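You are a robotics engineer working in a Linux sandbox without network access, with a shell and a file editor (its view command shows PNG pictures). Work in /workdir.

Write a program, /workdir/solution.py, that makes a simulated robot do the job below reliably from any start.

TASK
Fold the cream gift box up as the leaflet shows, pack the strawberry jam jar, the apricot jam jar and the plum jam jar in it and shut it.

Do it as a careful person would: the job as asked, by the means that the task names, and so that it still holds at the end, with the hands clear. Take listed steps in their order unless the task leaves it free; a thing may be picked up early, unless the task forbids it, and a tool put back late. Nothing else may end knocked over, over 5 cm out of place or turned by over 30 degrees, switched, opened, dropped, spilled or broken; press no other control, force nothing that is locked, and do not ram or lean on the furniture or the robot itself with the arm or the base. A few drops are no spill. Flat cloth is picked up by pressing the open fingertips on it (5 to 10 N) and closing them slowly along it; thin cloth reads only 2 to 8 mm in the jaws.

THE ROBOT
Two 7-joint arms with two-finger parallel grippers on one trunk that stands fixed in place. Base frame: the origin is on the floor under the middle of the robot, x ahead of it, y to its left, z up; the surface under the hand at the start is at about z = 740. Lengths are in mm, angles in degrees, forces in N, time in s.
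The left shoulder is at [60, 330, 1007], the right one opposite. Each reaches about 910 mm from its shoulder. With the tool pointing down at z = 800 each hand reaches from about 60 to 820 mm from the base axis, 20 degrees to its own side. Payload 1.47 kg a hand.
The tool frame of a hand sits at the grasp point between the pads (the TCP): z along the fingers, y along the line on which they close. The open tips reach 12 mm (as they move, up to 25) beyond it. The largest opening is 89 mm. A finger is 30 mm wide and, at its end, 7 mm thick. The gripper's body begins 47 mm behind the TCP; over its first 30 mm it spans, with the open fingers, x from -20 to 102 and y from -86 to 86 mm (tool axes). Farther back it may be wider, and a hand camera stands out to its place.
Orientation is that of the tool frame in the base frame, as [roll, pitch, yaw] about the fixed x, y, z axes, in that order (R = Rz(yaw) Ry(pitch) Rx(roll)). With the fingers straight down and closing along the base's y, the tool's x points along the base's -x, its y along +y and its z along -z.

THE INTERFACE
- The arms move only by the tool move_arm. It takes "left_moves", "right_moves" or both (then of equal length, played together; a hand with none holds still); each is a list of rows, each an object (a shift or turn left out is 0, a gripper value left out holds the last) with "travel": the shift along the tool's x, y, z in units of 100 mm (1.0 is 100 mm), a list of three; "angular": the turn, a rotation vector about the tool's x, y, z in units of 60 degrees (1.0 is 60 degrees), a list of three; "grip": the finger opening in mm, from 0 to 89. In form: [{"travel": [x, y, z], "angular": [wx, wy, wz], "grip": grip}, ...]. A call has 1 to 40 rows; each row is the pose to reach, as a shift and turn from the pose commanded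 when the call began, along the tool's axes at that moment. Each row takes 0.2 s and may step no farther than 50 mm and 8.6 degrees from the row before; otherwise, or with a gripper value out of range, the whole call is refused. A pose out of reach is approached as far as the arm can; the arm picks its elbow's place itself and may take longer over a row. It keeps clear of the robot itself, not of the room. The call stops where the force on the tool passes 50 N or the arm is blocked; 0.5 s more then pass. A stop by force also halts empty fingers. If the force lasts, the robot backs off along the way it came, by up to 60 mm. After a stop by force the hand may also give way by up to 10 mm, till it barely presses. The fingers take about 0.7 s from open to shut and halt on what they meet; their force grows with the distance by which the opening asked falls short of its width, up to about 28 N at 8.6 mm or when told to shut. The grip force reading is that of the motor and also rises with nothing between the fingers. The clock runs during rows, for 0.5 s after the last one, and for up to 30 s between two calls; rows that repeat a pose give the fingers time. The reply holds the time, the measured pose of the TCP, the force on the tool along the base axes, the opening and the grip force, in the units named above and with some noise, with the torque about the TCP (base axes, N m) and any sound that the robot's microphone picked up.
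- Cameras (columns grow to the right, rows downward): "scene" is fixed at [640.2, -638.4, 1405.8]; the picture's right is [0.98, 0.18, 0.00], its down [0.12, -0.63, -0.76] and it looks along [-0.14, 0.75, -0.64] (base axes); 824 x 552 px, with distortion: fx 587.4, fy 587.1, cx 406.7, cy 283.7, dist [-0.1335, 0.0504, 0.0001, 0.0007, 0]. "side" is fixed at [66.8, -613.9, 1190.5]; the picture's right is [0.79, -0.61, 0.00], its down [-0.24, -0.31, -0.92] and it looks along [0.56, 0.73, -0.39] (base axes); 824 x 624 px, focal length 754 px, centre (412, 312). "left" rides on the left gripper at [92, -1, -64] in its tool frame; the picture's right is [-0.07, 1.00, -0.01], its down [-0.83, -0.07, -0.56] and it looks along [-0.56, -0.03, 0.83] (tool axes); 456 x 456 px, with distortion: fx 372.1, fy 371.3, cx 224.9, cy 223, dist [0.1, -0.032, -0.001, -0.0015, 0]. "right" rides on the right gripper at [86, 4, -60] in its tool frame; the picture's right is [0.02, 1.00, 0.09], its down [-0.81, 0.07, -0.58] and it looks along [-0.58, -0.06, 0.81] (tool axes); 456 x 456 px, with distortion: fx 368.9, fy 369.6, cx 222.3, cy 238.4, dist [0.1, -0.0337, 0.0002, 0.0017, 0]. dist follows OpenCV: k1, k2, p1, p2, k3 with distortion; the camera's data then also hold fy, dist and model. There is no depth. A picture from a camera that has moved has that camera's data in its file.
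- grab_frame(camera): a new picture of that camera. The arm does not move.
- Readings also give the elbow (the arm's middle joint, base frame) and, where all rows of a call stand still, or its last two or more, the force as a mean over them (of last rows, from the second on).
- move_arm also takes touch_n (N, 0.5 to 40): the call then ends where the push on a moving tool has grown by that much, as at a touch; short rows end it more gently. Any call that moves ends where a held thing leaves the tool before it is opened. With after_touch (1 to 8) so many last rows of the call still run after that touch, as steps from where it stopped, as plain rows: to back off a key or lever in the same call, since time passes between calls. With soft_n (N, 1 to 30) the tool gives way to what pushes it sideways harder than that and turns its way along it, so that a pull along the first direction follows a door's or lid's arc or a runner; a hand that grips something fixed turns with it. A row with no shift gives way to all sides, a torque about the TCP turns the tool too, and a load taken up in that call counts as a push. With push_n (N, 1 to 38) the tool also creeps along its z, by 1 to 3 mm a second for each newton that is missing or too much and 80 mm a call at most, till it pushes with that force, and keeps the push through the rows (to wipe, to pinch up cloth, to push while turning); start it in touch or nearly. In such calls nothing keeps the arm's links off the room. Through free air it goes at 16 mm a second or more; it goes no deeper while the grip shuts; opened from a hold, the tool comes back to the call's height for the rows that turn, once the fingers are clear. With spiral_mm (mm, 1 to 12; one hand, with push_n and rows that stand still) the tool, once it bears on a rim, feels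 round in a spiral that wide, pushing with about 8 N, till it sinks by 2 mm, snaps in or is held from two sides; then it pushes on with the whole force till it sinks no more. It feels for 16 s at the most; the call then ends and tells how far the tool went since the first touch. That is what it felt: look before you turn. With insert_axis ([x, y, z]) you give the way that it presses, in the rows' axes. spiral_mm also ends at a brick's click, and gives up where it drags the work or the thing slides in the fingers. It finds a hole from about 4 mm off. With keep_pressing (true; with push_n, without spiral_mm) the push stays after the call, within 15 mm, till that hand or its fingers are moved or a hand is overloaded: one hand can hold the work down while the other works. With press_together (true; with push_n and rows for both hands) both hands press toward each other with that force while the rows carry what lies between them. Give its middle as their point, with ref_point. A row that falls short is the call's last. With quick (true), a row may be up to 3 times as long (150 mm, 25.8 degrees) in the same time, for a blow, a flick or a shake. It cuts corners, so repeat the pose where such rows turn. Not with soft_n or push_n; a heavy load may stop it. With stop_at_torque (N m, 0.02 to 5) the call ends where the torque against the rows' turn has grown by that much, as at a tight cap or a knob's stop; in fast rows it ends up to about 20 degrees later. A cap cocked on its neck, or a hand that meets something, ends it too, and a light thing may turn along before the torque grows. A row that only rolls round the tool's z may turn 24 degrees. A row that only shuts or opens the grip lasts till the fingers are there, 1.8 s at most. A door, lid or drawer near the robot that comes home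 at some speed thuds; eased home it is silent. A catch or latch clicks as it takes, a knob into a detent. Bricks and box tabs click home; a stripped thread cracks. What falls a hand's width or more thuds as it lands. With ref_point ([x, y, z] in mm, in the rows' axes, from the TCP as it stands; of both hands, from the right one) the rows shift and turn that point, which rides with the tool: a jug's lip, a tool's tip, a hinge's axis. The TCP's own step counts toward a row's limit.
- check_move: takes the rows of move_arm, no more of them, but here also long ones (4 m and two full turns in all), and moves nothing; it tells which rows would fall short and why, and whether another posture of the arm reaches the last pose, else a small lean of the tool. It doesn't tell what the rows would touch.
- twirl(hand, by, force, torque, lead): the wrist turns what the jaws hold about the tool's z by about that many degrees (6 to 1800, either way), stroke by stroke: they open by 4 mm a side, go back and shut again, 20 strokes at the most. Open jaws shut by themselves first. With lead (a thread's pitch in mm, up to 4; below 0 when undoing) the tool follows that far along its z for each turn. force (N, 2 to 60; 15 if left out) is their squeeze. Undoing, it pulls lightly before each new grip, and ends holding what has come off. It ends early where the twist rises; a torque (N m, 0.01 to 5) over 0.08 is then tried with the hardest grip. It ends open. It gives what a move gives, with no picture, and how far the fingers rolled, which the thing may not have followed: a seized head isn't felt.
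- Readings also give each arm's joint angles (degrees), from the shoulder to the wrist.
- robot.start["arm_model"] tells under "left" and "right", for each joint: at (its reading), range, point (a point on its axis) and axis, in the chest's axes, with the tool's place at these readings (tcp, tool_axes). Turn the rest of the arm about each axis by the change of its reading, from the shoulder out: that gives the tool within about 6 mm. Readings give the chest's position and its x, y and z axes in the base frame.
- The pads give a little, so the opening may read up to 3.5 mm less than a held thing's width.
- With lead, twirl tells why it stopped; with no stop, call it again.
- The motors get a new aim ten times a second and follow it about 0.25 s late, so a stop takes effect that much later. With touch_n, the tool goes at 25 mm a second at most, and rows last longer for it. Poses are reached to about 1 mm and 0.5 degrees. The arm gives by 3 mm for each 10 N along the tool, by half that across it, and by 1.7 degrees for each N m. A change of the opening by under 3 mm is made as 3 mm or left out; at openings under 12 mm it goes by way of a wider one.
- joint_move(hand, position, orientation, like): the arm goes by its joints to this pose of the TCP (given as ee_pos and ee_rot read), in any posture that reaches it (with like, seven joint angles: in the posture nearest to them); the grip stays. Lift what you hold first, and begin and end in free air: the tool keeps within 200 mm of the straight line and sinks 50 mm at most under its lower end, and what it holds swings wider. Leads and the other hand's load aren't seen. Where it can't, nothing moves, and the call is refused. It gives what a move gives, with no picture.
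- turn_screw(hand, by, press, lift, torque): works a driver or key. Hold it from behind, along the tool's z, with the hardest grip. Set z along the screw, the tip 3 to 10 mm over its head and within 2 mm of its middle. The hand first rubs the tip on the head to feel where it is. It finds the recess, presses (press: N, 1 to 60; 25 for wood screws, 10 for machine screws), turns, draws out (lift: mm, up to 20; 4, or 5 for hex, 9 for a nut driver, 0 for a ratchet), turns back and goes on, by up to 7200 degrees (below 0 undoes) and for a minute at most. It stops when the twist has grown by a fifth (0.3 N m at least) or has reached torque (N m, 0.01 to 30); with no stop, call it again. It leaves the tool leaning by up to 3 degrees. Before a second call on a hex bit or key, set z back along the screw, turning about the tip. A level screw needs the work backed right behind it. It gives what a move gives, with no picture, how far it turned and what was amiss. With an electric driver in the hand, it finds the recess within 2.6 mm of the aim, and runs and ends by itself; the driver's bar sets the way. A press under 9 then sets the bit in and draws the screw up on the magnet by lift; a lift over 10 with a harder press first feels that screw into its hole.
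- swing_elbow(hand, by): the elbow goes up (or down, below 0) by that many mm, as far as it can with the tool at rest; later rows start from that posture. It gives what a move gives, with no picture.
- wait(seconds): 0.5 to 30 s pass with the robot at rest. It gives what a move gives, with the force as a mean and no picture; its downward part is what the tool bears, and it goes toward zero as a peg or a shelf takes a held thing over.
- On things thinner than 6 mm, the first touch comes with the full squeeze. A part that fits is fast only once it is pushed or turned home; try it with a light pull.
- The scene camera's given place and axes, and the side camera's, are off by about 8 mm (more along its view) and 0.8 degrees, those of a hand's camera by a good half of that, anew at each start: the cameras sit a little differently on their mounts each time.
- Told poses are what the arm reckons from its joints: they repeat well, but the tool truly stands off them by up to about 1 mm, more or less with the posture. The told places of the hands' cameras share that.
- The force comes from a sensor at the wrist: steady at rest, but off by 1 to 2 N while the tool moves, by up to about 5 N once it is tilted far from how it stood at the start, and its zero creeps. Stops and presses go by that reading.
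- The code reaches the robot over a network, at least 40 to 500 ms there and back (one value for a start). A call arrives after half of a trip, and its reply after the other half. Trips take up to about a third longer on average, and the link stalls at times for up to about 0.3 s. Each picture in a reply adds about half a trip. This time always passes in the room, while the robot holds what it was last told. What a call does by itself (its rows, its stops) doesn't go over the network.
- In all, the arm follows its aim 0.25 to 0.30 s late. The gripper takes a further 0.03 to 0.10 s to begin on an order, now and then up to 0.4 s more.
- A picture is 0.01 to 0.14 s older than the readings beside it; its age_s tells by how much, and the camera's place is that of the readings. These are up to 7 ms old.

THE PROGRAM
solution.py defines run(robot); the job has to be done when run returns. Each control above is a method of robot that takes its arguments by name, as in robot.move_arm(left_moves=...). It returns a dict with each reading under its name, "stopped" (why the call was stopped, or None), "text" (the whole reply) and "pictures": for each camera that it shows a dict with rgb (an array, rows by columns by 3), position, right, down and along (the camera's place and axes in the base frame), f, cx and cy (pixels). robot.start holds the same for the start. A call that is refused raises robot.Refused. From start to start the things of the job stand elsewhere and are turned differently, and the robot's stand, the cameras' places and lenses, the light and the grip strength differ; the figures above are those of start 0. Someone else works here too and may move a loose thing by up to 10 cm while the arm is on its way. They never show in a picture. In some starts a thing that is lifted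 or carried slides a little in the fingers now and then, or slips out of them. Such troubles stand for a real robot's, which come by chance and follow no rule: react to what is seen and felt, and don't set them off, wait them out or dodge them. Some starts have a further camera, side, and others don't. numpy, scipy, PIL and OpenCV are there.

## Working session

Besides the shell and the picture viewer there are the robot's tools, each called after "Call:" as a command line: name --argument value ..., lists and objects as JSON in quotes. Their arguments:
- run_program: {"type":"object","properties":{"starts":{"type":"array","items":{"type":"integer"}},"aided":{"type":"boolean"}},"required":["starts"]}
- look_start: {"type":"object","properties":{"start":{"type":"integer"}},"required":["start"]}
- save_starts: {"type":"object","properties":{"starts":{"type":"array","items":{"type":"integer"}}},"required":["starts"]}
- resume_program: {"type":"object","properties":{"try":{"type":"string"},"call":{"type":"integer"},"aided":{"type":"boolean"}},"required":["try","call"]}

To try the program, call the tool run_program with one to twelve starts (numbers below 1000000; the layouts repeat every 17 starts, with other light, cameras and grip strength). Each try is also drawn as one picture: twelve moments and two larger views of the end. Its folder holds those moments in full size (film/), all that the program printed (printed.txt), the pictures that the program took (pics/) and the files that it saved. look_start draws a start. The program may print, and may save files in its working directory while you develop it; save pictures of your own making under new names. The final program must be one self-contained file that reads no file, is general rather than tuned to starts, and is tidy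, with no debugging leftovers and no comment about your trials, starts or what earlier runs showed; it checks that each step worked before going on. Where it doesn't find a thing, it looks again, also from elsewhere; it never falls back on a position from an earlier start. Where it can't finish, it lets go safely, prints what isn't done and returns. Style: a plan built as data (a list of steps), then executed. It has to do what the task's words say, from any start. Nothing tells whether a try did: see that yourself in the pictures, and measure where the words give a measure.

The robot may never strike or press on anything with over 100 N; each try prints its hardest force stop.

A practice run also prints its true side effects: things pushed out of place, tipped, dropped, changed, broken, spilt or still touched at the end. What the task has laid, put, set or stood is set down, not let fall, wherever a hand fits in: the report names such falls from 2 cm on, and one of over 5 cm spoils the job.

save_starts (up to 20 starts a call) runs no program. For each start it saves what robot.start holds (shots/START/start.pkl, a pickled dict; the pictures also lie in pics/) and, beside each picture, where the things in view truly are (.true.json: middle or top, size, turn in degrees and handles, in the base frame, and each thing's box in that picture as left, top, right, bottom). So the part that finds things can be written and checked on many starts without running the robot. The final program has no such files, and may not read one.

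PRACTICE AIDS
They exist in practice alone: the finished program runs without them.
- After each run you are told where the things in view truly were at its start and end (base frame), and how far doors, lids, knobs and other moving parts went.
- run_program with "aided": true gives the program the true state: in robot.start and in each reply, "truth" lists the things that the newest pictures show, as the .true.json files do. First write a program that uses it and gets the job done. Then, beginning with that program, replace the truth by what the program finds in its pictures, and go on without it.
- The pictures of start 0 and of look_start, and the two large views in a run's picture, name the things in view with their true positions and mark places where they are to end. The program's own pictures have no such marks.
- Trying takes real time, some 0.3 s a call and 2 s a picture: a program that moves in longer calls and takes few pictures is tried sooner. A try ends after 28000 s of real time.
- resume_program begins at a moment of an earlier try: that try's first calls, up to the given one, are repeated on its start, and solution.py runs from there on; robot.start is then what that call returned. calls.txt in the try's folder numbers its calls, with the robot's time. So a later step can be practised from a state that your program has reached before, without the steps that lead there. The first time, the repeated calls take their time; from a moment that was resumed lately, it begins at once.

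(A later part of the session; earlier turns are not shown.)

```bash
cd /workdir && cat src/d_job.py src/e_prepare.py
```

```text
# ---------------------------------------------------------------- what is known, and the hands at the box

Tip = namedtuple("Tip", "point axes opening spot", defaults=(0, (0, 0, 0)))
Tip.__doc__ = "A hand in the box frame. The spot, in tool axes from the middle of the fingertips, is at the point."

MIRROR_X, MIRROR_Y = np.diag([-1.0, 1, 1]), np.diag([1.0, -1, 1])
FROM_FRONT, FROM_SIDE, FROM_BACK, FROM_MIDDLE = down(-90), down(0), down(90), down(180)


class Job:
    """The robot and all that it has found out."""

    def __init__(self, robot):
        self.robot, self.rig = robot, Rig(robot, robot.start)
        self.mounts = {camera: np.zeros(6) for camera in robot.start["pictures"]}
        self.box = self.table = self.work_place = None
        self.jars, self.packed, self.presses = [], [], {}

    def view(self, camera, picture):
        return View(camera, picture, robot_spheres(self.rig, camera), self.mounts[camera])

    def look(self, cameras=None):
        self.rig.settle()
        return [self.view(camera, self.robot.grab_frame(camera=camera)["pictures"][camera])
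                for camera in cameras or self.mounts]

    def locate(self, views, expected=None, unsure=(), search=0):
        """Find the box anew. The expected folds have just been made; the unsure ones are searched widely."""
        expected = expected or {}
        spreads = {"x": 4, "y": 4, "yaw": 1.5}
        spreads.update({panel.name: 6 if panel.name in expected else 2 for panel in PANELS[1:]
                        if panel.name in expected or panel.name in self.box.state})

        def refined(box):
            box = fit(box, views, spreads, windows=(8, 5))
            for panel in unsure:
                ends = self.box[panel], expected[panel]
                box = search_fold(box.changed({panel: expected[panel]}), views, panel,
                                  np.arange(min(ends) - 10, max(ends) + 25, 2))
            return fit(box, views, spreads, windows=(5, 3, 2, 2))

        guess = self.box.changed(expected)
        box = refined(search_place(guess, views, search, search / 3, 5) if search else guess)
        if agreement(box, views)[1] < 0.55:
            moved = search_place(search_place(guess, views, 120, 30, 8), views, 9, 4, 3)
            box = max(box, refined(moved), key=lambda option: agreement(option, views)[1])
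        self.box = box

    def find_jar_again(self, jar, views):
        """The jar where it stands now, or None."""
        others = [other.origin for other in self.jars + self.packed if other is not jar]
        found = [seen for seen in find_jars(views, self.box, jar, 160)
                 if all(np.linalg.norm(seen.origin - other) > 20 for other in others)]
        if not found:
            return None
        nearest = min(found, key=lambda seen: np.linalg.norm(seen.origin - jar.origin))
        return fit(nearest, views, {"x": 5, "y": 5, "z": 1, "width": 1}, windows=(8, 5, 3, 2))


class Hands:
    """One hand, or both as mirror images, driven in the box frame."""

    def __init__(self, job, *names):
        self.job, self.rig, self.names, self.name = job, job.rig, names, names[0]

    @property
    def box(self):
        return self.job.box

    def pose(self, name, tip):
        point, axes, opening, spot = Tip(*tip)
        if name == LEFT:
            point, axes, spot = MIRROR_X @ point, MIRROR_X @ axes @ MIRROR_Y, MIRROR_Y @ spot
        axes = self.box.axes @ axes
        return Pose(self.box.to_base(point) - axes @ (spot + finger_reach(opening) * EZ), axes, opening)

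    def tip(self, spot=(0, 0, 0)):
        """Where the spot of the fingertips is measured to be."""
        position, axes, opening = self.rig.pose(self.name)
        sign = SIGN[self.name]
        return self.box.from_base(position + axes @ (vec(*spot) * (1, sign, 1) + finger_reach(opening) * EZ)) * (sign, 1, 1)

    def force(self):
        return self.rig.force(self.name) @ self.box.axes * (SIGN[self.name], 1, 1)

    def _move(self, paths, options):
        for name in self.names:
            self.job.presses.pop(name, None)
        stopped = self.rig.move(paths, **options)
        if stopped and "touch_n" not in options:
            raise Setback(stopped)
        return bool(stopped)

    def go(self, tips, **options):
        """Follow the tips. With touch_n, returns whether something was touched."""
        return self._move({name: [self.pose(name, tip) for tip in tips] for name in self.names}, options)

    def fly(self, *tip):
        self.rig.travel({name: self.pose(name, tip) for name in self.names})

    def shift(self, by, opening=None, **options):
        paths = {}
        for name in self.names:
            aim = self.rig.aim[name]
            paths[name] = [Pose(aim.position + self.box.axes @ (vec(*by) * (SIGN[name], 1, 1)), aim.axes,
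                                aim.opening if opening is None else opening)]
        return self._move(paths, options)

    def touch(self, point, axes, opening=0, force=2):
        """Come down on a surface near the point's height, and return its true height."""
        self.go([(point + 4.5 * EZ, axes, opening)], rest=1)
        if not self.go([(point - 6 * EZ, axes, opening)], step=1.3, touch_n=force):
            raise Setback("the fingers found nothing to touch")
        return self.tip()[2]

    def press(self, force):
        """Press down and keep on; the hand is drawn in by as much as the arm bends out."""
        aim = self.rig.aim[self.name]
        inward = 0.15 * force * unit((self.rig.arms[self.name].shoulder - aim.position) * (1, 1, 0))
        self._move({self.name: [aim._replace(position=aim.position + inward)]},
                   dict(step=0.04 * force, rest=4, push_n=force, keep_pressing=True))
        self.job.presses[self.name] = force

    def stop_pressing(self, rise):
        if self.name in self.job.presses:
            self.shift((0, 0, rise), step=20, rest=1)
            self.rig.adopt_measured_pose(self.name)


# ---------------------------------------------------------------- steps: getting ready

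HAND_LENGTH = 272
EASY_REACH = 670
CRAMPED_REACH = 280
BLANK_MIDDLE = vec(0, 50, 0)

# Each round of looking: x, y to the hand's own side, and the camera's azimuth for the right hand.
SURVEYS = [[(450, 190, 140), (470, 190, 90), (500, 200, 0)],
           [(560, 300, -70), (620, 260, 0), (600, 220, 70), (560, 220, 140)]]
# Circles (X, Y, radius) that the blank and the low parts of the hands need.
ROOM = np.array([(side * x, y, radius) for side in (1, -1) for x, y, radius in (
    (0, 50, 170), (50, 250, 40), (90, 185, 60), (170, 0, 140), (265, 0, 65), (235, 110, 65), (235, -110, 65))])
# Points that must lie on the table.
FOOTING = np.array([(165, -90, 0), (238, -12, 0), (-238, -12, 0), (93, -65, 0), (-93, -65, 0)])
# The farthest and nearest places of the wrists.
WRISTS = {LEFT: np.array([(-50, 0, 275), (-295, 118, 216), (-200, 203, 212), (-218, 54, 380), (35, -70, 290),
                         (-330, -118, 216)]),
          RIGHT: np.array([(0, 198, 348), (239, 214, 215), (295, 118, 216), (-35, 70, 380)])}


def survey(hands):
    """Find the blank, the jars and the free table, and roughly how the cameras sit."""
    job = hands.job
    views = job.look()
    for stops in SURVEYS:
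        for x, y, azimuth in stops:
            job.rig.travel({hand: Pose(vec(x, -SIGN[hand] * y, 1060), down(SIGN[hand] * azimuth), 89) for hand in HANDS})
            views += job.look(HANDS)
        views += job.look([camera for camera in job.mounts if camera not in HANDS])
        guess = Box({"x": 520, "y": -60, "z": 740, "yaw": 0})
        box = search_place(search_place(guess, views[:8], 372, 180, 12), views, 24, 6, 4)
        for camera, mount in job.mounts.items():
            mount[:] = 0
            aim_camera(box, views, camera)
        job.box = box = fit(box, views, {"x": 20, "y": 20, "z": 10, "yaw": 5}, job.mounts, (14, 10, 8, 5, 3, 2, 2, 2))
        like = Jar({"x": box["x"], "y": box["y"], "z": box["z"] + JAR_HEIGHT, "width": JAR_WIDTH})
        job.jars = [fit(jar, views, {"x": 5, "y": 5, "z": 3, "width": 3}, windows=(4, 3, 2, 2))
                    for jar in find_jars(views, box, like, 680)]
        blank_found = agreement(box, views)[1] > 0.7
        if blank_found and len(job.jars) == 3:
            size = {name: np.median([jar[name] for jar in job.jars]) for name in ("z", "width")}
            job.jars = [jar.changed(size) for jar in job.jars]
            job.table = Table(views, box, job.jars)
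            job.work_place = choose_work_place(job)
            return
    raise Setback(f"only {len(job.jars)} jars were found" if blank_found else "the blank was not found")


def excess(values):
    return np.sum(np.maximum(values, 0) ** 2, axis=-1)


def choose_work_place(job):
    """Where the blank has the table under it, room around it and both hands in reach."""
    origins = level_grid(vec(520, -60, job.box["z"]), 300, 5).reshape(-1, 1, 3)
    options = []
    for yaw in range(-150, -29, 2):
        def placed(points):
            return origins + points @ rot(EZ, yaw).T

        reach = np.hstack([np.linalg.norm(placed(WRISTS[hand]) - job.rig.arms[hand].shoulder, axis=2) for hand in HANDS])
        cost = (excess(ROOM[:, 2] - job.table.clearance(placed(ROOM)))
                + 10 * excess(12 - job.table.depth(placed(FOOTING)))
                + (excess(reach - EASY_REACH) + excess(CRAMPED_REACH - reach)) / 4
                + (yaw + 90) ** 2 + 0.01 * np.sum((origins[:, 0, :2] - (450, -60)) ** 2, axis=1))
        options.append((cost.min(), yaw, *origins[cost.argmin(), 0, :2].tolist()))
    _, yaw, x, y = min(options)
    return job.box.changed({"x": x, "y": y, "yaw": yaw})


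def way_to_go(start, goal):
    """The shift of the blank's middle and the turn about it that take it from start to goal."""
    return (goal.to_base(BLANK_MIDDLE) - start.to_base(BLANK_MIDDLE)) * (1, 1, 0), wrap(goal["yaw"] - start["yaw"])


def slid(blank, shift, turn):
    x, y, _ = blank.to_base(BLANK_MIDDLE) + shift - rot(EZ, blank["yaw"] + turn) @ BLANK_MIDDLE
    return blank.changed({"x": x, "y": y, "yaw": wrap(blank["yaw"] + turn)})


def room_to_spare(job, points):
    """How far points lie from the blank on its way and from the room needed for folding it."""
    shift, turn = way_to_go(job.box, job.work_place)
    swept = np.vstack([slid(job.box, shift * min(t, 1), turn * max(t - 1, 0)).to_base(CUT_POINT[::4])
                       for t in np.linspace(0, 2, 41)])
    centres = job.work_place.to_base(ROOM)[:, :2]
    return np.minimum(cKDTree(swept[:, :2]).query(points[:, :2])[0] - 15,
                      np.min(np.linalg.norm(points[:, None, :2] - centres, axis=2) - ROOM[:, 2], axis=1))


def parking_place(job, jar, hand):
    """The best spot near the jar at which it is out of the way."""
    spots = level_grid(jar.origin, 400, 8).reshape(-1, 3)
    others = np.array([other.origin for other in job.jars if other is not jar])
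    reach = np.linalg.norm((spots - job.rig.arms[hand].shoulder)[:, :2], axis=1)
    lacking = [45 - room_to_spare(job, spots), 100 - job.table.clearance(spots), 50 - job.table.depth(spots),
               85 - cKDTree(others).query(spots)[0], reach - 720, 420 - reach]
    return spots[np.argmin(excess(np.transpose(lacking)) + np.linalg.norm(spots - jar.origin, axis=1))].astype(float)


def clear_jars(hands):
    """Set aside the jars that stand in the way."""
    job = hands.job
    for _ in range(5):
        spare = room_to_spare(job, np.array([jar.origin for jar in job.jars]))
        if spare.min() > 25:
            return
        carry = Carry(job, job.jars[spare.argmin()])
        carry.pick()
        carry.set_aside(parking_place(job, carry.jar, carry.hand))


def slide_stroke(hands, shift, turn):
    """Slide the blank under the fingertips, which stand on its nearer side wall and feel the table's height."""
    job, box = hands.job, hands.box
    shoulder = job.rig.arms[hands.name].shoulder
    midway = slid(box, shift / 2, turn / 2)
    side = 1 if midway.from_base(shoulder)[0] > 0 else -1
    point, axes = vec(122 * side, 0, CARD), FROM_MIDDLE if side > 0 else FROM_SIDE
    hands.fly(point + 100 * EZ, axes, 85)
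    level = hands.touch(point + EZ, axes, 85)
    path = [swung(point + (level - CARD - 5) * EZ, axes, BLANK_MIDDLE, EZ, t * turn) for t in np.linspace(0, 1 / FOLLOWS, 9)]
    hands.go([(place + t * shift @ box.axes, turned, 85)
              for t, (place, turned) in zip(np.linspace(0, 1 / FOLLOWS, 9), path)], step=10, turn=4, rest=1)
    hands.shift((0, 0, 100), step=25)
    job.box = slid(box, shift, turn).changed({"z": box["z"] + level - CARD})
    hands.fly((0, 40, 240), axes, 85)
    job.locate(job.look(), search=30)


def slide_blank(hands):
    """Bring the blank to the work place: first its middle, then its turn."""
    job = hands.job
    job.rig.travel({LEFT: Pose(vec(520, 290, 1020), down(160), 89)})
    job.locate(job.look())
    for stroke in range(14):
        shift, turn = way_to_go(job.box, job.work_place)
        distance = np.linalg.norm(shift)
        if stroke and distance < 9 and abs(turn) < 3:
            return
        most = 30 if distance < 45 else 6
        slide_stroke(hands, shift * min(1, 90 / max(distance, 1)), np.clip(turn, -most, most))
    raise Setback("the blank does not follow the hand")


def calibrate(hands):
    """See the flat blank from all sides, to learn exactly how the cameras sit."""
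    job = hands.job
    views = []
    for point, azimuth, cameras in (((190, -30, 220), -130, None), ((160, 110, 200), 90, HANDS),
                                    ((150, 20, 50), 20, HANDS), ((200, 0, 170), 0, None)):
        hands.fly(point, down(azimuth), 89)
        views += job.look(cameras)
    job.box = fit(job.box, views, {"x": 5, "y": 5, "z": 0.05, "yaw": 2}, job.mounts, (10, 6, 4, 3, 2, 2))
```

```bash
cd /workdir && cat src/f_jars.py src/g_fold.py src/h_plan.py
```

```text
# ---------------------------------------------------------------- steps: the jars

GRIP_DEPTH = 13
GRIP_LEAN = 20


class Carry:
    """One jar on its way from the table to another place."""

    def __init__(self, job, jar):
        self.job, self.rig, self.jar = job, job.rig, jar
        self.hand = min(HANDS, key=lambda hand: np.linalg.norm(jar.origin - job.rig.arms[hand].shoulder))
        self.width = jar["width"]

    def pose(self, lid, azimuth, height, opening):
        """The hand at a height above its grip on a jar with its lid at that place."""
        axes = lean(down(azimuth), azimuth, GRIP_LEAN)
        return Pose(lid + (height - GRIP_DEPTH) * EZ - (finger_reach(self.width) - 3) * axes[:, 2], axes, opening)

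    def best_azimuth(self, lid):
        """The side from which the fingers miss the other jars and the arm stands well."""
        job, shoulder = self.job, self.rig.arms[self.hand].shoulder
        others = np.array([jar.origin for jar in job.jars + job.packed if jar is not self.jar])
        inward = azimuth_of(shoulder - lid)

        def cost(turn):
            azimuth = inward + turn
            fingers = lid + np.outer((36, -36), heading(azimuth + 90))
            wrist = lid + HAND_LENGTH * sind(GRIP_LEAN) * heading(azimuth)
            reach = np.linalg.norm((wrist - shoulder)[:2])
            return excess(vec(4 * (48 - cKDTree(others).query(fingers)[0].min()), reach - EASY_REACH,
                              (400 - reach) / 3, 70 - job.table.clearance(wrist))) + abs(turn + 45 * SIGN[self.hand]) / 4

        return inward + min((-SIGN[self.hand] * turn for turn in range(35, 326, 5)), key=cost)

    def go(self, poses, **options):
        return self.rig.move({self.hand: poses}, **options)

    def update(self, jar):
        self.job.jars[self.job.jars.index(self.jar)] = self.jar = jar

    def holds(self):
        return self.rig.pose(self.hand).opening > 0.75 * self.width

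    def rise(self, height):
        """Go straight up until the TCP is that high over the table."""
        aim = self.rig.aim[self.hand]
        lacking = self.job.box["z"] + height - aim.position[2]
        if lacking > 1:
            self.go([aim._replace(position=aim.position + lacking * EZ)])

    def approach(self):
        """Come down over the jar, looking at each height whether it still stands there."""
        heights = [150, 40]
        for _ in range(9):
            azimuth = self.best_azimuth(self.jar.origin)
            self.rig.travel({self.hand: self.pose(self.jar.origin, azimuth, heights[0], self.width + 20)})
            seen = self.job.find_jar_again(self.jar, self.job.look([self.hand] if heights[0] < 200 else None))
            if seen is None:
                heights = [260, 150, 40] if heights[0] >= 150 else [150, 40]
                continue
            moved = np.linalg.norm(seen.origin - self.jar.origin)
            self.update(seen)
            heights = heights[1:] if moved < 12 else [150, 40]
            if not heights:
                return azimuth
            if moved >= 12:
                self.rise(120)
        raise Setback("a jar is no longer to be seen")

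    def pick(self):
        azimuth, lid = self.approach(), self.jar.origin
        self.go([self.pose(lid, azimuth, 27, self.width + 20)])
        blocked = self.go([self.pose(lid, azimuth, 0, self.width + 20)], step=5, touch_n=6)
        if not blocked:
            self.go([self.pose(lid, azimuth, 0, 0)])
        if blocked or not self.holds():
            raise Setback("the fingers missed the jar")
        self.width = self.rig.pose(self.hand).opening + 1.3
        self.go([self.pose(lid, azimuth, height, 0) for height in (8, 60)], step=20)
        self.check_hold()

    def check_hold(self):
        if not self.holds():
            x, y, _ = self.rig.pose(self.hand).position
            self.update(self.jar.changed({"x": x, "y": y}))
            raise Setback("the jar slipped out of the fingers")

    def set_down(self, lid, azimuth):
        self.check_hold()
        self.go([self.pose(lid, azimuth, 12, 0)], step=20, rest=1)
        self.go([self.pose(lid, azimuth, -6, 0)], step=2, touch_n=2)
        self.go([self.rig.aim[self.hand]._replace(opening=self.width + 6)], rest=1)
        self.go([self.pose(lid, azimuth, 30, self.width + 6)], step=15)
        self.update(self.jar.changed(dict(zip("xyz", lid))))

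    def set_aside(self, lid):
        azimuth = self.best_azimuth(lid)
        self.rig.travel({self.hand: self.pose(lid, azimuth, 60, 0)}, quick=False)
        self.set_down(lid, azimuth)
        self.rise(220)

    def set_in_box(self, spot):
        box = self.job.box
        lid, azimuth = box.to_base((*spot, self.jar["z"] - box["z"] + CARD)), box["yaw"] - 90
        gate = box.to_base((200 * SIGN[self.hand], -25, JAR_HEIGHT))
        before = lid - 15 * box.axes[:, 1]
        self.rig.travel({self.hand: self.pose(gate, azimuth, 85, 0)}, quick=False)
        self.check_hold()
        self.go([self.pose(before, azimuth, 80, 0), self.pose(lid, azimuth, 50, 0)], step=30)
        self.set_down(lid, azimuth)
        self.job.jars.remove(self.jar)
        self.job.packed.append(self.jar)
        self.go([self.pose(before, azimuth, 80, self.width + 6), self.pose(gate, azimuth, 100, self.width + 6)])


def pack_jar(hands, spot):
    job = hands.job
    carry = Carry(job, min(job.jars, key=lambda jar: np.linalg.norm(jar.origin - job.box.origin)))
    carry.pick()
    carry.set_in_box(spot)


# ---------------------------------------------------------------- steps: folding
# A crease springs back to about half of the angle that it was bent to, so each one is overbent.

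FRONT, BACK = -1, 1
END_NAME = {FRONT: "front", BACK: "back"}
PAD = 16
ARM_STIFFNESS = 2.2


def view_from_side(hands):
    hands.fly((200, 0, 110), FROM_SIDE, 60)


def view_from_front(hands):
    hands.fly((180, -80, 110), down(-100), 60)


def hold_down(hands, x, opening, force):
    hands.stop_pressing(50)
    hands.fly((x, 0, 55), FROM_SIDE, opening)
    hands.touch(vec(x, 0, CARD), FROM_SIDE, opening, 2.5)
    hands.press(force)


def hold_inside(hands):
    """Nudge the lid back with the hand and press on the base between the raised walls."""
    hands.fly((60, -65, 85), FROM_SIDE, 30)
    hands.go([((60, -4, 85), FROM_SIDE, 30)], step=25)
    hands.touch(vec(60, -4, CARD), FROM_SIDE, 30, 2.5)
    hands.press(22)


def leave_hold(hands, out):
    hands.stop_pressing(90)
    hands.shift((out, -20, 0))
    view_from_front(hands)


def hold_side_wall(hands):
    axes = lean(FROM_FRONT, -90, 30)
    hands.fly((170, -30, 85), axes, 26)
    hands.go([(point, axes, 26) for point in ((90, -20, 85), (89.8, -8, 50), (89.8, -8, 30))])
    hands.go([((89.8, -8, 30), axes)])
    hands.shift((0, 0, -2), step=1, rest=1)
    if hands.rig.pose(hands.name).opening < 6:
        raise Setback("the fingers missed the side wall")


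def leave_side_wall(hands):
    hands.shift((0, 0, 2), 26, rest=3)
    hands.shift((0, -12, 60))
    hands.shift((100, -20, 10))
    view_from_front(hands)


def rub_up_edge(hands, edge, path, force=7):
    """Push a pad against a cut edge that lies on the table and carry it up along a path of (in, up)."""
    def at(inward, up):
        return vec(edge[0] + PAD - inward, edge[1], up), FROM_SIDE

    hands.fly(*at(-9, 40))
    level = hands.touch(*at(-9, 0)) - 0.2
    unloaded, give = hands.force()[0], force / ARM_STIFFNESS
    inward = give
    for _ in range(4):
        hands.go([at(inward, level)], step=3, rest=1)
        lacking = force - (hands.force()[0] - unloaded)
        if abs(lacking) < 1.8:
            break
        inward += lacking / ARM_STIFFNESS
    hands.go([at(inward + more, level + up) for more, up in path], step=7, rest=1)
    hands.go([at(-12, path[-1][1])], step=12)
    hands.shift((0, 0, 20))


def bend_ear(hands, end):
    path = [(51 - 51 * cosd(a) + 2.5 * sind(a), 51 * sind(a) + 2.5 * cosd(a) - 2.5) for a in np.linspace(0, 45, 8)[1:]]
    rub_up_edge(hands, (140, 78 * end), path)
    view_from_side(hands)


def bend_side(hands):
    rub_up_edge(hands, (212, 0), [(0.6, 10), (3, 21), (6.5, 32), (11.5, 42), (21, 52)])
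    hands.fly((230, -80, 90), down(-100), 60)


def raise_wall(hands, end, angle):
    """Get a finger under the bent ear, pinch it and swing its wall up."""
    axes = rot(EY, 35) @ lean(down(90 * end), 90 * end, 30)
    grip = vec(90, 78 * end, CARD / 2) + 24 * vec(cosd(55), 0, sind(55))
    beneath = grip + 2 * vec(sind(55), 0, -cosd(55))

    def under(point, opening=44):
        return point, axes, opening, (0, end * opening / 2, 0)

    def raised(by):
        return swung(grip, axes, (0, HALF_DEPTH * end, CARD / 2), end * EX, by)

    hands.fly(*under((150, 78 * end, 45)))
    hands.go([under((143, 78 * end, 12)), under((130, 78 * end, 13))]
             + [under(beneath, opening) for opening in (44, 34, 24, 14, 6)] + [(grip, axes)], step=12, rest=3)
    if hands.rig.pose(hands.name).opening < 0.5:
        raise Setback("the fingers missed the ear")
    hands.go([raised(by) for by in range(5, angle + 1, 5)], rest=1)
    point, turned = raised(angle / 2)
    hands.go([raised(by) for by in np.linspace(angle, angle / 2, 5)[1:]]
             + [(point, turned, 30)] * 3 + [(point - 50 * turned[:, 2], turned, 30)])
    hands.shift((50, 0, 20))
    view_from_side(hands)


def push_until_hard(hands, pushing, spot):
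    """Fold a wall on inward until it lies almost on the base."""
    for angle in range(148, 190, 5):
        hands.go([pushing(angle)], step=3, rest=2)
        if np.linalg.norm(hands.force()) > 40 or hands.tip(spot)[2] < 13:
            return


def pad_on_flap(angle, length, overlap):
    """Where (out, up) from its hinge a pad's corner is that pushes a flap's rim to the angle."""
    if angle <= 90:
        return length * cosd(angle) + 1.5 * sind(angle), max(5, 1.5 + length * sind(angle) - overlap)
    return point_on_flap(angle, length - overlap)


def point_on_flap(angle, radius):
    """A point (out, up) of a flap's outer face."""
    return radius * cosd(angle) + 1.5 * sind(angle), 1.5 + radius * sind(angle) - 1.5 * cosd(angle)


def crease_back_wall(hands):
    """Pull the lid upright by its rim, then slide down behind it and overbend the back wall."""
    spot = (PAD, 0, 0)

    def pulling(angle):
        out, up = pad_on_flap(angle, 218, 25)
        return (0, HALF_DEPTH + out, up), lean(FROM_FRONT, -90, np.interp(angle, (30, 70, 90, 110), (15, 0, 0, -15))), 50, spot

    def pushing(angle, radius=53, opening=0):
        out, up = point_on_flap(angle, radius)
        return (0, HALF_DEPTH + out, up), lean(FROM_FRONT, 90, np.interp(angle, (122, 137, 160), (25, 18, 10))), opening, spot

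    hands.fly((150, 40, 210), down(-110), 50)
    hands.fly((0, 255, 165), lean(FROM_FRONT, -90, 20), 50, spot)
    hands.go([((0, 268, 85), lean(FROM_FRONT, -90, 15), 50, spot)] + [pulling(angle) for angle in range(30, 111, 10)])
    hands.go([pushing(118, 130, 30), pushing(120, 80), pushing(122), pushing(130), pushing(140)], step=20)
    push_until_hard(hands, pushing, spot)
    hands.go([pushing(150), pushing(135), pushing(125, 55), pushing(115, 130), pulling(100), pulling(85),
              ((0, 72, 235), FROM_FRONT, 50, spot)], rest=2)
    hands.fly((60, -100, 235), FROM_FRONT, 60)


def crease_front_wall(hands):
    spot, x = (-PAD, 0, 0), -30

    def pushing(angle):
        out, up = pad_on_flap(angle, WALL_HEIGHT, np.interp(angle, (40, 90, 130), (9, 7, 8)))
        return (x, -HALF_DEPTH - out, up), lean(FROM_FRONT, -90, np.interp(angle, (90, 130), (0, 20))), 0, spot

    hands.fly((x, -120, 90), FROM_FRONT, 0, spot)
    hands.go([((x, -112, 30), FROM_FRONT, 0, spot)] + [pushing(angle) for angle in range(40, 141, 10)], step=15)
    push_until_hard(hands, pushing, spot)
    hands.go([pushing(angle) for angle in range(150, 74, -15)] + [((x, -80, 75), FROM_FRONT, 0, spot)], rest=2)
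    hands.fly((150, -120, 110), FROM_FRONT, 60)


def fold_ear(hands, end):
    """Sweep the ear round its hinge from behind, and on until it lies almost against its wall."""
    outside = lean(FROM_FRONT, 0, 42)
    inside = lean(outside, -90, 14) if end == BACK else outside

    def at(x, inward, z=14, axes=outside):
        return (x, end * (57.5 - inward), z), axes

    hands.fly(*at(185, -60, 40))
    hands.go([at(160, -60), at(113, -60)], step=25)
    hands.go([at(116, -50), at(126, -34), at(131, -16), at(129, 0), at(123, 13), at(113, 24, 15), at(97, 32, 17, inside),
              at(80, 41, 18, inside), at(64, 38, 18, inside), at(59, 29, 18, inside)], step=14, rest=1)
    hands.go([at(62, 38, 22, inside), at(66, 40, 78, inside), at(170, 40, 78)], step=25)
    view_from_front(hands)


def raise_side(hands):
    """Slip a finger under the bent side panel and swing it upright."""
    def at(x, z):
        return (x, -2, z), lean(FROM_FRONT, 0, 40), 24, (0, -12, 0)

    def raised(angle, radius=104):
        return at(SIDE_HINGE + radius * cosd(angle), 1.5 + radius * sind(angle))

    hands.fly(*at(226, 40))
    hands.go([at(224, 6.5), at(212, 6.5), at(200, 7)] + [raised(angle) for angle in range(10, 101, 10)], step=20)
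    hands.go([raised(85), raised(70), raised(55), raised(50, 150)], step=30)
    hands.fly((205, -70, 130), down(-110), 60)


def roll_side(hands):
    """Push the side upright, roll its inner wall over the ears and squeeze both walls together."""
    def pushing(x, z, opening=56):
        return (x, -4, z), down(np.interp(x, (90, 200), (-90, -115))), opening, (0, opening / 2 + 5, 0)

    def raising(angle):
        return pushing(SIDE_HINGE + 102 * cosd(angle), 1.5 + 102 * sind(angle), np.interp(angle, (45, 85), (16, 56)))

    def rolling(outer, roll):
        top = WALL_HEIGHT * heading(outer)[:2] + WALL_TOP * heading(outer + roll / 2)[:2]
        return pushing(*(top + point_on_flap(outer + roll, 45) + (SIDE_HINGE, 0)))

    def astride(inner, outer, z):
        return ((inner + outer) / 2, -4, z), FROM_FRONT, outer - inner

    hands.fly(*pushing(205, 120, 16))
    hands.go([pushing(205, 68, 16)] + [raising(angle) for angle in range(42, 93, 10)] + [rolling(87, 30)], step=20)
    hands.go([rolling(85, roll) for roll in (45, 60, 75, 90)], step=7)
    if hands.go([astride(*place) for place in ((51, 104, 61), (52, 102, 53), (53, 100, 46), (57, 98, 33),
                                               (60, 98, 25), (63, 98, 17))], step=4, rest=1, touch_n=15):
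        raise Setback("the inner wall jammed")
    hands.go([astride(*place) for place in ((67, 97, 16), (71, 96, 16.5), (75, 95.5, 17), (79, 95, 17.5),
                                            (83, 95, 18), (89.8, 89.8, 18))], step=1, rest=4)
    thickness = hands.rig.pose(hands.name).opening
    hands.go([((89.8, -4, z), FROM_FRONT, 24) for z in (18, 18, 18, 80)], rest=1)
    if not 7 < thickness < 13:
        raise Setback("the inner wall did not come down")
    hands.go([((88, -4, 75), FROM_FRONT)], rest=2)
    hands.go([((86, -4, 66), FROM_FRONT), ((86, -4, 55), FROM_FRONT)], step=2, rest=1)
    hands.go([((86, -4, 80), FROM_FRONT)])
    view_from_front(hands)


def bend_wings(hands):
    """Pinch the wings of the upright lid from above and turn them forward."""
    axes, grip = lean(FROM_MIDDLE, 0, 22), vec(116, 54, 128)

    def turned(angle):
        return swung(grip, axes, (WING_HINGE, 54, 0), -EZ, angle)

    hands.fly((230, -30, 210), axes, 30)
    hands.fly((150, 54, 200), axes, 30)
    hands.go([(grip, axes, 30)])
    hands.go([(grip, axes)])
    hands.go([turned(angle) for angle in range(8, 97, 8)])
    point, axes_at_rest = turned(50)
    hands.go([turned(angle) for angle in range(90, 49, -8)] + [(point, axes_at_rest, 30)] * 3
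             + [(point - 45 * axes_at_rest[:, 2], axes_at_rest, 30)])


def crease_wings(hands):
    """Take each wing and the lid between the fingers and close the wing onto the lid."""
    axes = lean(FROM_MIDDLE, 0, 55)

    def at(x, front, back):
        return (x, front, 126), axes, back - front, (PAD, (front - back) / 2, 0)

    def closed(angle, radius, back):
        return at(82.5 + radius * cosd(angle), 56 - radius * sind(angle), back)

    hands.fly(*at(150, 25, 70))
    hands.go([at(125, 27, 70), closed(50, 38, 68), closed(75, 37, 68), closed(100, 35, 66)], step=10)
    hands.go([closed(120, 35, 65), closed(140, 34, 63), closed(160, 33, 61), at(50, 52, 60)], step=6, rest=2)
    hands.go([closed(150, 33, 62), closed(120, 35, 66), closed(95, 40, 68), at(110, 14, 70), at(190, 14, 70)], step=15)
    hands.fly((190, -70, 170), down(-100), 60)


def on_flap(lid, flap, along):
    """A point (Y, Z) of the tuck flap's outer face, or with a flap angle of 0 and along below 0, of the lid's."""
    hinge = vec(57.5, 59.3) + LID_LENGTH * heading(90 + lid)[:2]
    return hinge + along * heading(90 + lid + flap)[:2] + 1.5 * heading(lid + flap)[:2]


def bend_flap(hands):
    """Press on the tuck flap's top edge and carry it forward and down."""
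    axes, lid = down(-110), hands.box["lid"] + 1.36 * (hands.box["back wall"] - 90)
    y, z = on_flap(lid, 0, FLAP_LENGTH)
    hands.fly((150, -40, 245), axes)
    hands.go([((0, y, 240), axes)])
    offset = hands.touch(vec(0, y, z - 1), axes) - z

    def bent(more, flap):
        return (0, *on_flap(lid + more, flap, FLAP_LENGTH) + (0, offset)), axes

    hands.go([bent(3, 15), bent(6, 30), bent(8, 45)], step=5)
    hands.go([bent(10, 60), bent(12, 75), bent(13, 88)], step=7)
    hands.go([bent(10, 70), bent(7, 50)])
    hands.shift((0, 0, 30))
    hands.fly((110, 0, 240), FROM_SIDE, 50)


def back_the_box(hands):
    """Set the fingertips behind the back wall, so that it can't give way."""
    axes = lean(down(42), 42, 50)
    hands.fly((220, 20, 130), axes)
    hands.go([((150, 95, 90), axes), ((65, 95, 45), axes), ((45, 85, 37), axes)])
    hands.go([((45, 64, 37), axes)], step=3)


def leave_back(hands):
    axes = lean(down(42), 42, 50)
    hands.go([((45, 85, 37), axes), ((150, 95, 110), axes)], step=20)
    hands.fly((200, 0, 170), FROM_SIDE, 60)


def shut_lid(hands):
    """With one finger on the flap and one on the lid, steer the flap in behind the front wall, then press."""
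    x = -35

    def steering(lid, flap, along=32, squeeze=0):
        front = on_flap(lid, flap, along)
        span = on_flap(lid, 0, -34) - squeeze * heading(lid)[:2] - front
        tilt, opening = (azimuth_of(span), np.linalg.norm(span)) if azimuth_of(span) > -18 else (-18, 52)
        return Tip((x, *front), lean(FROM_SIDE, -90, tilt), opening, (0, opening / 2, 0))

    def pressing(lid, tilt):
        return (x, *on_flap(lid, 0, -34)), lean(FROM_SIDE, -90, tilt), 48, (0, -24, 0)

    first = steering(0, 46, 29)
    hands.fly(*first._replace(point=(x, first.point[1], 230)))
    hands.go([steering(0, 48, 29), steering(8, 60, 30), steering(18, 72, 31), steering(32, 84)], step=10)
    for lid, flap in ((42, 94), (52, 106), (58, 115), (64, 118), (70, 115), (74, 106)):
        hands.go([steering(lid, flap, squeeze=1)], step=5, rest=1)
    for lid, tilt in ((76, 20), (80, 6), (86, -5), (91, -8)):
        hands.go([pressing(lid, tilt)], step=4, rest=1)
    hands.shift((0, 0, 40), step=10, rest=3)
    hands.shift((0, 0, 90))
    hands.fly((170, 0, 190), FROM_SIDE, 60)


# ---------------------------------------------------------------- the plan

Step = namedtuple("Step", "name hands action arguments folds checks back", defaults=((), None, {}, 0))
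Step.__doc__ = """An action of some hands. After a step with folds (panels and their usual angles) the box is
found anew, and the panels in checks must lie in their ranges. A failed step is taken up again, back steps earlier."""

TRIES = 3


def end_wall_steps(end, angle):
    wall, ear = f"{END_NAME[end]} wall", f"right {END_NAME[end]} ear"
    return [
        Step(f"bend the {ear} up", [RIGHT], bend_ear, [end], {ear: 21}, {ear: (12, 70)}),
        Step(f"raise the {wall}", [RIGHT], raise_wall, [end, angle], {wall: 0.46 * angle, ear: 32},
             {wall: (0.3 * angle, 80)}, back=1),
    ]


def overbend_step(end, action):
    wall = f"{END_NAME[end]} wall"
    ears = {f"{side} {END_NAME[end]} ear": -43 for side in HANDS}
    return Step(f"fold the {wall} upright", [RIGHT], action, [], {wall: 98, **ears}, {wall: (84, 120)})


def side_steps(side):
    outer, top, inner = f"{side} outer wall", f"{side} wall top", f"{side} inner wall"
    ears = {end: f"{side} {END_NAME[end]} ear" for end in (FRONT, BACK)}
    return [Step(f"fold the {ear} in", [side], fold_ear, [end], {ear: 83}, {ear: (68, 115)}) for end, ear in ears.items()] + [
        Step(f"bend the {side} side up", [side], bend_side, [], {outer: 1, top: 10, inner: 2}, {top: (4, 60)}),
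        Step(f"raise the {side} side", [side], raise_side, [], {outer: 45, top: 12, inner: 4}, {outer: (28, 80)}, back=1),
        Step(f"roll the {inner} in", [side], roll_side, [],
             {outer: 90, top: 89, inner: 91, ears[FRONT]: 90, ears[BACK]: 90, "front wall": 89, "back wall": 89},
             {outer: (83, 97)}),
    ]


PLAN = [
    Step("find the blank and the jars", HANDS, survey),
    Step("set aside the jars that are in the way", HANDS, clear_jars),
    Step("slide the blank to the work place", [RIGHT], slide_blank),
    Step("measure the blank closely", HANDS, calibrate),
    Step("hold the base down", [LEFT], hold_down, [50, 60, 20], {}),
    *end_wall_steps(BACK, 65),
    *end_wall_steps(FRONT, 85),
    Step("hold the left side down", [LEFT], hold_down, [194, 85, 28], {"lid": 0, "tuck flap": 0}),
    overbend_step(BACK, crease_back_wall),
    overbend_step(FRONT, crease_front_wall),
    Step("hold the base between the walls", [RIGHT], hold_inside),
    Step("let go of the left side", [LEFT], leave_hold, [0], {"back wall": 89}, {"back wall": (70, 110)}),
    *side_steps(LEFT),
    Step("hold the left wall", [LEFT], hold_side_wall),
    Step("let go of the base", [RIGHT], leave_hold, [130], {}),
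    *side_steps(RIGHT),
    Step("let go of the left wall", [LEFT], leave_side_wall, [], {}),
    Step("pack the first jar", HANDS, pack_jar, [(0, 24)], {}),
    Step("pack the second jar", HANDS, pack_jar, [(35, -16)], {}),
    Step("pack the third jar", HANDS, pack_jar, [(-35, -16)], {}),
    Step("bend the lid's wings", HANDS, bend_wings, [], {"left lid wing": 48, "right lid wing": 48},
         {"left lid wing": (25, 100), "right lid wing": (25, 100)}),
    Step("fold the lid's wings", HANDS, crease_wings, [], {"left lid wing": 91, "right lid wing": 91, "lid": 3},
         {"left lid wing": (80, 110), "right lid wing": (80, 110)}),
    Step("bend the tuck flap", [RIGHT], bend_flap, [], {"tuck flap": 45, "lid": 6}, {"tuck flap": (33, 80)}),
    Step("back the box", [LEFT], back_the_box, [], {}),
    Step("shut the lid", [RIGHT], shut_lid, [], {"lid": 90, "tuck flap": 89}, {"lid": (86, 100)}),
    Step("take the hands away", [LEFT], leave_back, [], {"lid": 90}, {"lid": (86, 100)}),
]


def take_step(job, step):
    step.action(Hands(job, *step.hands), *step.arguments)
    if step.folds is not None:
        job.locate(job.look(), step.folds, step.checks)
    for panel, (low, high) in step.checks.items():
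        if not low <= job.box[panel] <= high:
            raise Setback(f"the {panel} stands at {job.box[panel]:.0f} degrees")


def run(robot):
    job = Job(robot)
    for step in PLAN:
        take_step(job, step)
```

```bash
cd /workdir && cat dev/shim.py dev/mk.py dev/lg.sh dev/off.py; ls runs | tail -12; sh dev/lg.sh 050 40
```

```text
# ======================= dev shim
import pickle, builtins, time, traceback, os
np.set_printoptions(precision=1, suppress=True, linewidth=220)
_log = open('log.txt', 'w'); _det = open('detail.txt', 'w')
def print(*a):
    builtins.print(*a, file=_log, flush=True); builtins.print(*a, file=_det, flush=True)
def short(k): return ''.join(w[0] for w in k.split())
class Spy:
    def __init__(s, robot):
        s.r = robot; s.start = robot.start; s.Refused = robot.Refused; s.n = 0; s.npic = 0; s.T = {}; s.fresh = {}; s.job = None; s.note(robot.start)
    def note(s, rep):
        tr = rep.get('truth') or []
        for t in tr['things'] if isinstance(tr, dict) else tr:
            s.T[t['name'].replace('cream gift box ', '')] = s.fresh[t['name'].replace('cream gift box ', '')] = t
    def box(s):
        T = s.fresh
        if 'cream gift box' not in T: return None
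        t = T['cream gift box']; ys = [t['yaw']]
        for k, o in (('front wall', 180), ('back wall', 0), ('right outer wall', 90), ('left outer wall', -90), ('lid', 0)):
            if k in T: ys.append(t['yaw'] + wrap(azimuth_of(T[k]['axis']) + o - t['yaw']))
        return Box(dict(x=t['centre'][0], y=t['centre'][1], z=(sum(t['foot_top_z']) + t['centre'][2]) / 3 - 1.5, yaw=np.mean(ys), tilt=t['tilt'], **{k: v['now'] for k, v in T.items() if 'now' in v and k in PANEL_INDEX}))
    def __getattr__(s, name):
        def call(**kw):
            rep = getattr(s.r, name)(**kw); s.n += 1
            if name == 'grab_frame': s.npic += 1; rep['pictures'][kw['camera']]['call'] = s.n
            else: s.fresh = {}
            s.note(rep)
            if name != 'grab_frame' and s.job:
                job = s.job; job.rig.reply = rep; out = f"  [{s.n}] {rep['time']:.0f}"
                for h in HANDS:
                    H = Hands(job, h); mv = '*' if h + '_moves' in kw else ' '
                    out += f" |{mv}{h[0]} {H.tip() if job.box else job.rig.pose(h).position} F{H.force() if job.box else ''} g{rep[h + '_grip_width']}"
                b = s.box()
                if b: out += ' ' + ' '.join(f"{short(k)}={v:.0f}" for k, v in sorted(b.state.items()) if k in PANEL_INDEX and abs(v) > 1.5) + ' @%d,%d,%d/%.1f/%d' % (b['x'], b['y'], b['z'], b['yaw'], b['tilt'])
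                builtins.print(re.sub(' +', ' ', out), file=_det, flush=True)
                s.trace.append((s.n, {h: (rep[h + '_joint angles'], rep[h + '_elbow'], rep[h + '_ee_pos'], rep[h + '_ee_rot'], rep[h + '_grip_width']) for h in HANDS}))
                for k, v in rep.items():
                    if not k.startswith(('left_', 'right_', 'chest', 'text', 'time', 'truth', 'pictures', 'arm_model', 'stopped in row')) and 'joints allow' not in k and v:
                        quiet = k == 'stopped' and ('changed by as' in v or 'held thing' in v)
                        builtins.print('   !!', s.n, k, v, file=_det, flush=True) if quiet else print('   !!', s.n, k[:150], str(v)[:150])
            return rep
        return call
    trace = []
_locate = Job.locate; LOCS = []
def pose4(b): return vec(b['x'], b['y'], b['z'], b['yaw'])
def compare(job, keys=()):
    t = job.robot.box(); b = job.box
    out = ' '.join(f"{short(k)}={b[k]:.0f}" + (f"({t[k]:.0f})" if t and k in t.state else '') for k in PANEL_INDEX if k in keys or t and k in t.state and abs(t[k] - b[k]) > 5)
    return (f"err{wrap(pose4(b) - pose4(t))} " if t else f"{pose4(b)} ") + out
def locate(self, views, expected=None, unsure=(), **kw):
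    prior = self.box.state; t0 = time.time(); _locate(self, views, expected, unsure, **kw); t = self.robot.box(); n, a = agreement(self.box, views)
    LOCS.append(dict(step=self.stepname, prior=prior, expected=expected, unsure=list(unsure), truth=t and t.state, got=self.box.state, views=[(v.camera, v.picture.get('call'), v.spheres, v.mount.copy()) for v in views]))
    pickle.dump(LOCS, open('locs.pkl', 'wb'))
    print(re.sub(' +', ' ', f"     loc {n} {a:.2f} {compare(self, unsure)}"))
    if CFG.get('truth') and t: self.box = self.box.changed({k: v for k, v in t.state.items() if k in PANEL_INDEX and abs(v - self.box[k]) > 4 or k in ('x', 'y', 'yaw') and abs(wrap(v - self.box[k])) > 2})
Job.locate = locate
_take = take_step; SAVED = {}
def take_step(job, step):
    i = [s is step for s in PLAN].index(True); job.stepname = step.name
    SAVED[job.robot.n] = (i, dict(box=job.box and job.box.state, work=job.work_place and job.work_place.state, jars=[j.state for j in job.jars], packed=[j.state for j in job.packed], presses=dict(job.presses), mounts={k: v.copy() for k, v in job.mounts.items()}, aim={h: tuple(p) for h, p in job.rig.aim.items()}))
    pickle.dump(dict(steps=SAVED, table=job.table and job.table.__dict__, start={k: v for k, v in job.start0.items() if k in ('arm_model', 'chest position')}, trace=Spy.trace), open('state.pkl', 'wb'))
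    if i >= CFG.get('stop', 99): raise SystemExit
    print(f"{i} [{job.robot.n}] t={job.rig.reply['time']:.0f} {step.name}")
    try: _take(job, step)
    except Setback as e:
        print('   SETBACK', str(e)[:200])
        if CFG.get('halt'): job.look(); raise SystemExit
        raise
    if step.action in (survey, calibrate): print('    ', compare(job), 'work', pose4(job.work_place), 'jars', *[j.origin[:2].round() for j in job.jars])
_init = Job.__init__
def init(self, robot):
    global FIRST
    spy = Spy(robot); self.start0 = robot.start
    if RESUME:
        import base64, zlib
        R = pickle.loads(zlib.decompress(base64.b64decode(RESUME))); i, S = R['state']; self.start0 = R['start']
        spy.start = {**robot.start, **R['start'], 'pictures': S['mounts']}
        if 'left_ee_pos' not in robot.start: spy.start = {**robot.wait(seconds=.5), **R['start'], 'pictures': S['mounts']}; R['n'] += 1
        _init(self, spy); spy.n = R['n']
        self.mounts = S['mounts']; self.box = Box(S['box']); self.work_place = Box(S['work']); self.jars = [Jar(j) for j in S['jars']]; self.packed = [Jar(j) for j in S['packed']]; self.presses = S['presses']
        self.table = Table.__new__(Table); self.table.__dict__.update(R['table']); self.rig.aim = {h: Pose(*p) for h, p in S['aim'].items()}
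        del PLAN[:CFG.get('first', i)]
    else: _init(self, spy)
    spy.job = self
Job.__init__ = init
_run = run
def run(robot):
    try: _run(robot); print('END')
    except SystemExit: print('HALT')
    except Exception: print(traceback.format_exc()[-1200:])
"""mk.py [final] | [key=value ...] [resume=runs/X:step]"""
import sys, glob, pickle, base64, zlib, py_compile
src=''.join(open(f).read() for f in sorted(glob.glob('/workdir/src/[a-z]_*.py')))
if sys.argv[1:]!=['final']:
    cfg=dict(a.split('=') for a in sys.argv[1:]); res=None; extra=cfg.pop('extra',None)
    if 'resume' in cfg:
        d,st=cfg.pop('resume').split(':'); d=glob.glob(f'/workdir/runs/{d}*')[0]; S=pickle.load(open(d+'/state.pkl','rb'))
        n=int(st); print('resume',d,'call',n,'step',S['steps'][n][0])
        res=base64.b64encode(zlib.compress(pickle.dumps(dict(state=S['steps'][n],table=S['table'],start=S['start'],n=n)))).decode()
    src+=f"\nCFG={ {k:int(v) for k,v in cfg.items()} }\nRESUME={res!r}\n"+open('/workdir/dev/shim.py').read()+(open(f'/workdir/dev/{extra}.py').read() if extra else '')
open('/workdir/solution.py','w').write(src); py_compile.compile('/workdir/solution.py',doraise=True)
# lg.sh run tail
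cd /workdir; for d in runs/$1*; do echo "== $d"; tail -n ${2:-200} $d/log.txt | cut -c1-${3:-230}; done; date
"""offline helpers"""
import glob, json, pickle, time, sys, os
src=''.join(open(f).read() for f in sorted(glob.glob('/workdir/src/[a-z]_*.py')))
exec(compile(src,'all','exec'))
np.set_printoptions(precision=2,suppress=True,linewidth=200)
def loadpic(f):
    d=json.load(open(f[:-4]+'.json')); d['rgb']=cv2.imread(f)[:,:,::-1].copy(); return d
class FakeRobot:
    def __init__(s,start): s.start=start
def startof(i): return pickle.load(open(f'/workdir/shots/{i}/start.pkl','rb'))
def truthof(i):
    T={}
    for f in glob.glob(f'/workdir/shots/{i}/pics/*.true.json'):
        d=json.load(open(f)); d=d['things'] if isinstance(d,dict) else d
        for t in d: T[t['name']]=t
    return T
def truebox(T):
    t=T['cream gift box']; ys=[]
    for k,o in (('front wall',180),('back wall',0),('right outer wall',90),('left outer wall',-90),('lid',0)):
        if 'cream gift box '+k in T:
            a=T['cream gift box '+k]['axis']; ys.append(t['yaw']+wrap(azimuth_of(a)+o-t['yaw']))
    s=dict(x=t['centre'][0],y=t['centre'][1],z=(sum(t['foot_top_z'])+t['centre'][2])/3-1.5,yaw=np.mean(ys+[t['yaw']]))
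    s.update({k[15:]:v['now'] for k,v in T.items() if 'now' in v and k.startswith('cream')}); return Box(s)
def survey46(i):
    st=startof(i); rig=Rig(FakeRobot(st),st); mounts={c:np.zeros(6) for c in ('left','right','scene','side')}; V=[]
    poses=((340,200,180),(470,190,90),(480,190,0),(330,330,-90)); k=0
    for f in sorted(glob.glob(f'/workdir/runs/046_start{i}/pics/*.png')):
        c=f[:-4].split('_')[-1]
        if '000_' in f: rig.reply=st
        else:
            x,y,az=poses[min(3,k//2)]; k+=1; r=dict(st)
            for h in HANDS:
                p,R=vec(x,-SIGN[h]*y,1060),down(az*SIGN[h]); r[h+'_ee_pos']=p; r[h+'_ee_rot']=Rotation.from_matrix(R).as_euler('xyz',degrees=True); r[h+'_joint angles']=rig.arms[h].inverse(p,R)[0]
            rig.reply=r
        V.append(View(c,loadpic(f),robot_spheres(rig,c),mounts[c]))
    return V,mounts
def overlay(box,view,sc=1,window=3):
    im=cv2.resize(view.rgb[:,:,::-1].astype(np.uint8),None,fx=sc,fy=sc,interpolation=cv2.INTER_CUBIC); o=visible_outline(box,view)
    if len(o.index):
        off,cl=match_edges(view,o,window)
        for p,d,c in zip(o.pixels,off,cl): cv2.circle(im,tuple(np.round(((p+.5)*sc-.5)*8).astype(int).tolist()),8,(0,160,0) if abs(d)<1.5 and c>.3 else (0,0,255),-1,cv2.LINE_AA,3)
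    return im
def montage(ims,cols,name='out',h=None):
    if h: ims=[cv2.resize(i,None,fx=h/i.shape[0],fy=h/i.shape[0],interpolation=cv2.INTER_AREA) for i in ims]
    rows=[ims[i:i+cols] for i in range(0,len(ims),cols)]
    W=max(sum(i.shape[1] for i in r) for r in rows); M=np.zeros((sum(max(i.shape[0] for i in r) for r in rows),W,3),np.uint8); y=0
    for r in rows:
        x=0
        for i in r: M[y:y+i.shape[0],x:x+i.shape[1]]=i; x+=i.shape[1]
        y+=max(i.shape[0] for i in r)
    cv2.imwrite(f'/workdir/dev/v/{name}.png',M)
def pose4(b): return vec(b['x'],b['y'],b['z'],b['yaw'])
def startviews(i):
    st=startof(i); rig=Rig(FakeRobot(st),st); M={c:np.zeros(6) for c in st['pictures']}
    return [View(c,p,robot_spheres(rig,c),M[c]) for c,p in st['pictures'].items()],M
046_start14
046_start15
046_start2
046_start3
046_start7
046_start8
047_start0
047_start6
048_start6
049_start6
050_start1
050_start6
== runs/050_start1
0 [0] t=0 find the blank and the jars
     err[ 1.  -0.8  0.5  0.1]  work [437.5  22.5 735.7 -92. ] jars [456. 206.] [503. 169.] [619.  97.]
1 [20] t=15 set aside the jars that are in the way
   SETBACK a jar is no longer to be seen
HALT
== runs/050_start6
0 [0] t=0 find the blank and the jars
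     err[ 0.3  0.2  1.8 -0.2]  work [442.5   7.5 737.  -92. ] jars [429. 388.] [648. 235.] [634. 333.]
1 [20] t=21 set aside the jars that are in the way
2 [36] t=63 slide the blank to the work place
 loc 1304 1.00 err[ 0.3 0.3 1.8 -0.1] 
Traceback (most recent call last):
  File "solution.py", line 1606, in run
    try: _run(robot); print('END')
         ~~~~^^^^^^^
  File "solution.py", line 1513, in run
    take_step(job, step)
    ~~~~~~~~~^^^^^^^^^^^
  File "solution.py", line 1582, in take_step
    try: _take(job, step)
         ~~~~~^^^^^^^^^^^
  File "solution.py", line 1502, in take_step
    step.action(Hands(job, *step.hands), *step.arguments)
    ~~~~~~~~~~~^^^^^^^^^^^^^^^^^^^^^^^^^^^^^^^^^^^^^^^^^^
  File "solution.py", line 968, in slide_blank
    slide_stroke(hands, shift * min(1, 90 / max(distance, 1)), np.clip(turn, -most, most))
    ~~~~~~~~~~~~^^^^^^^^^^^^^^^^^^^^^^^^^^^^^^^^^^^^^^^^^^^^^^^^^^^^^^^^^^^^^^^^^^^^^^^^^^
  File "solution.py", line 948, in slide_stroke
    path = [swung(point + (level - CARD - 5) * EZ, axes, BLANK_MIDDLE, EZ, t * turn) for t in np.linspace(0, 1 / FOLLOWS, 9)]
                                                                                                                 ^^^^^^^
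NameError: name 'FOLLOWS' is not defined

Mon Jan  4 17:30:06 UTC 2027
```

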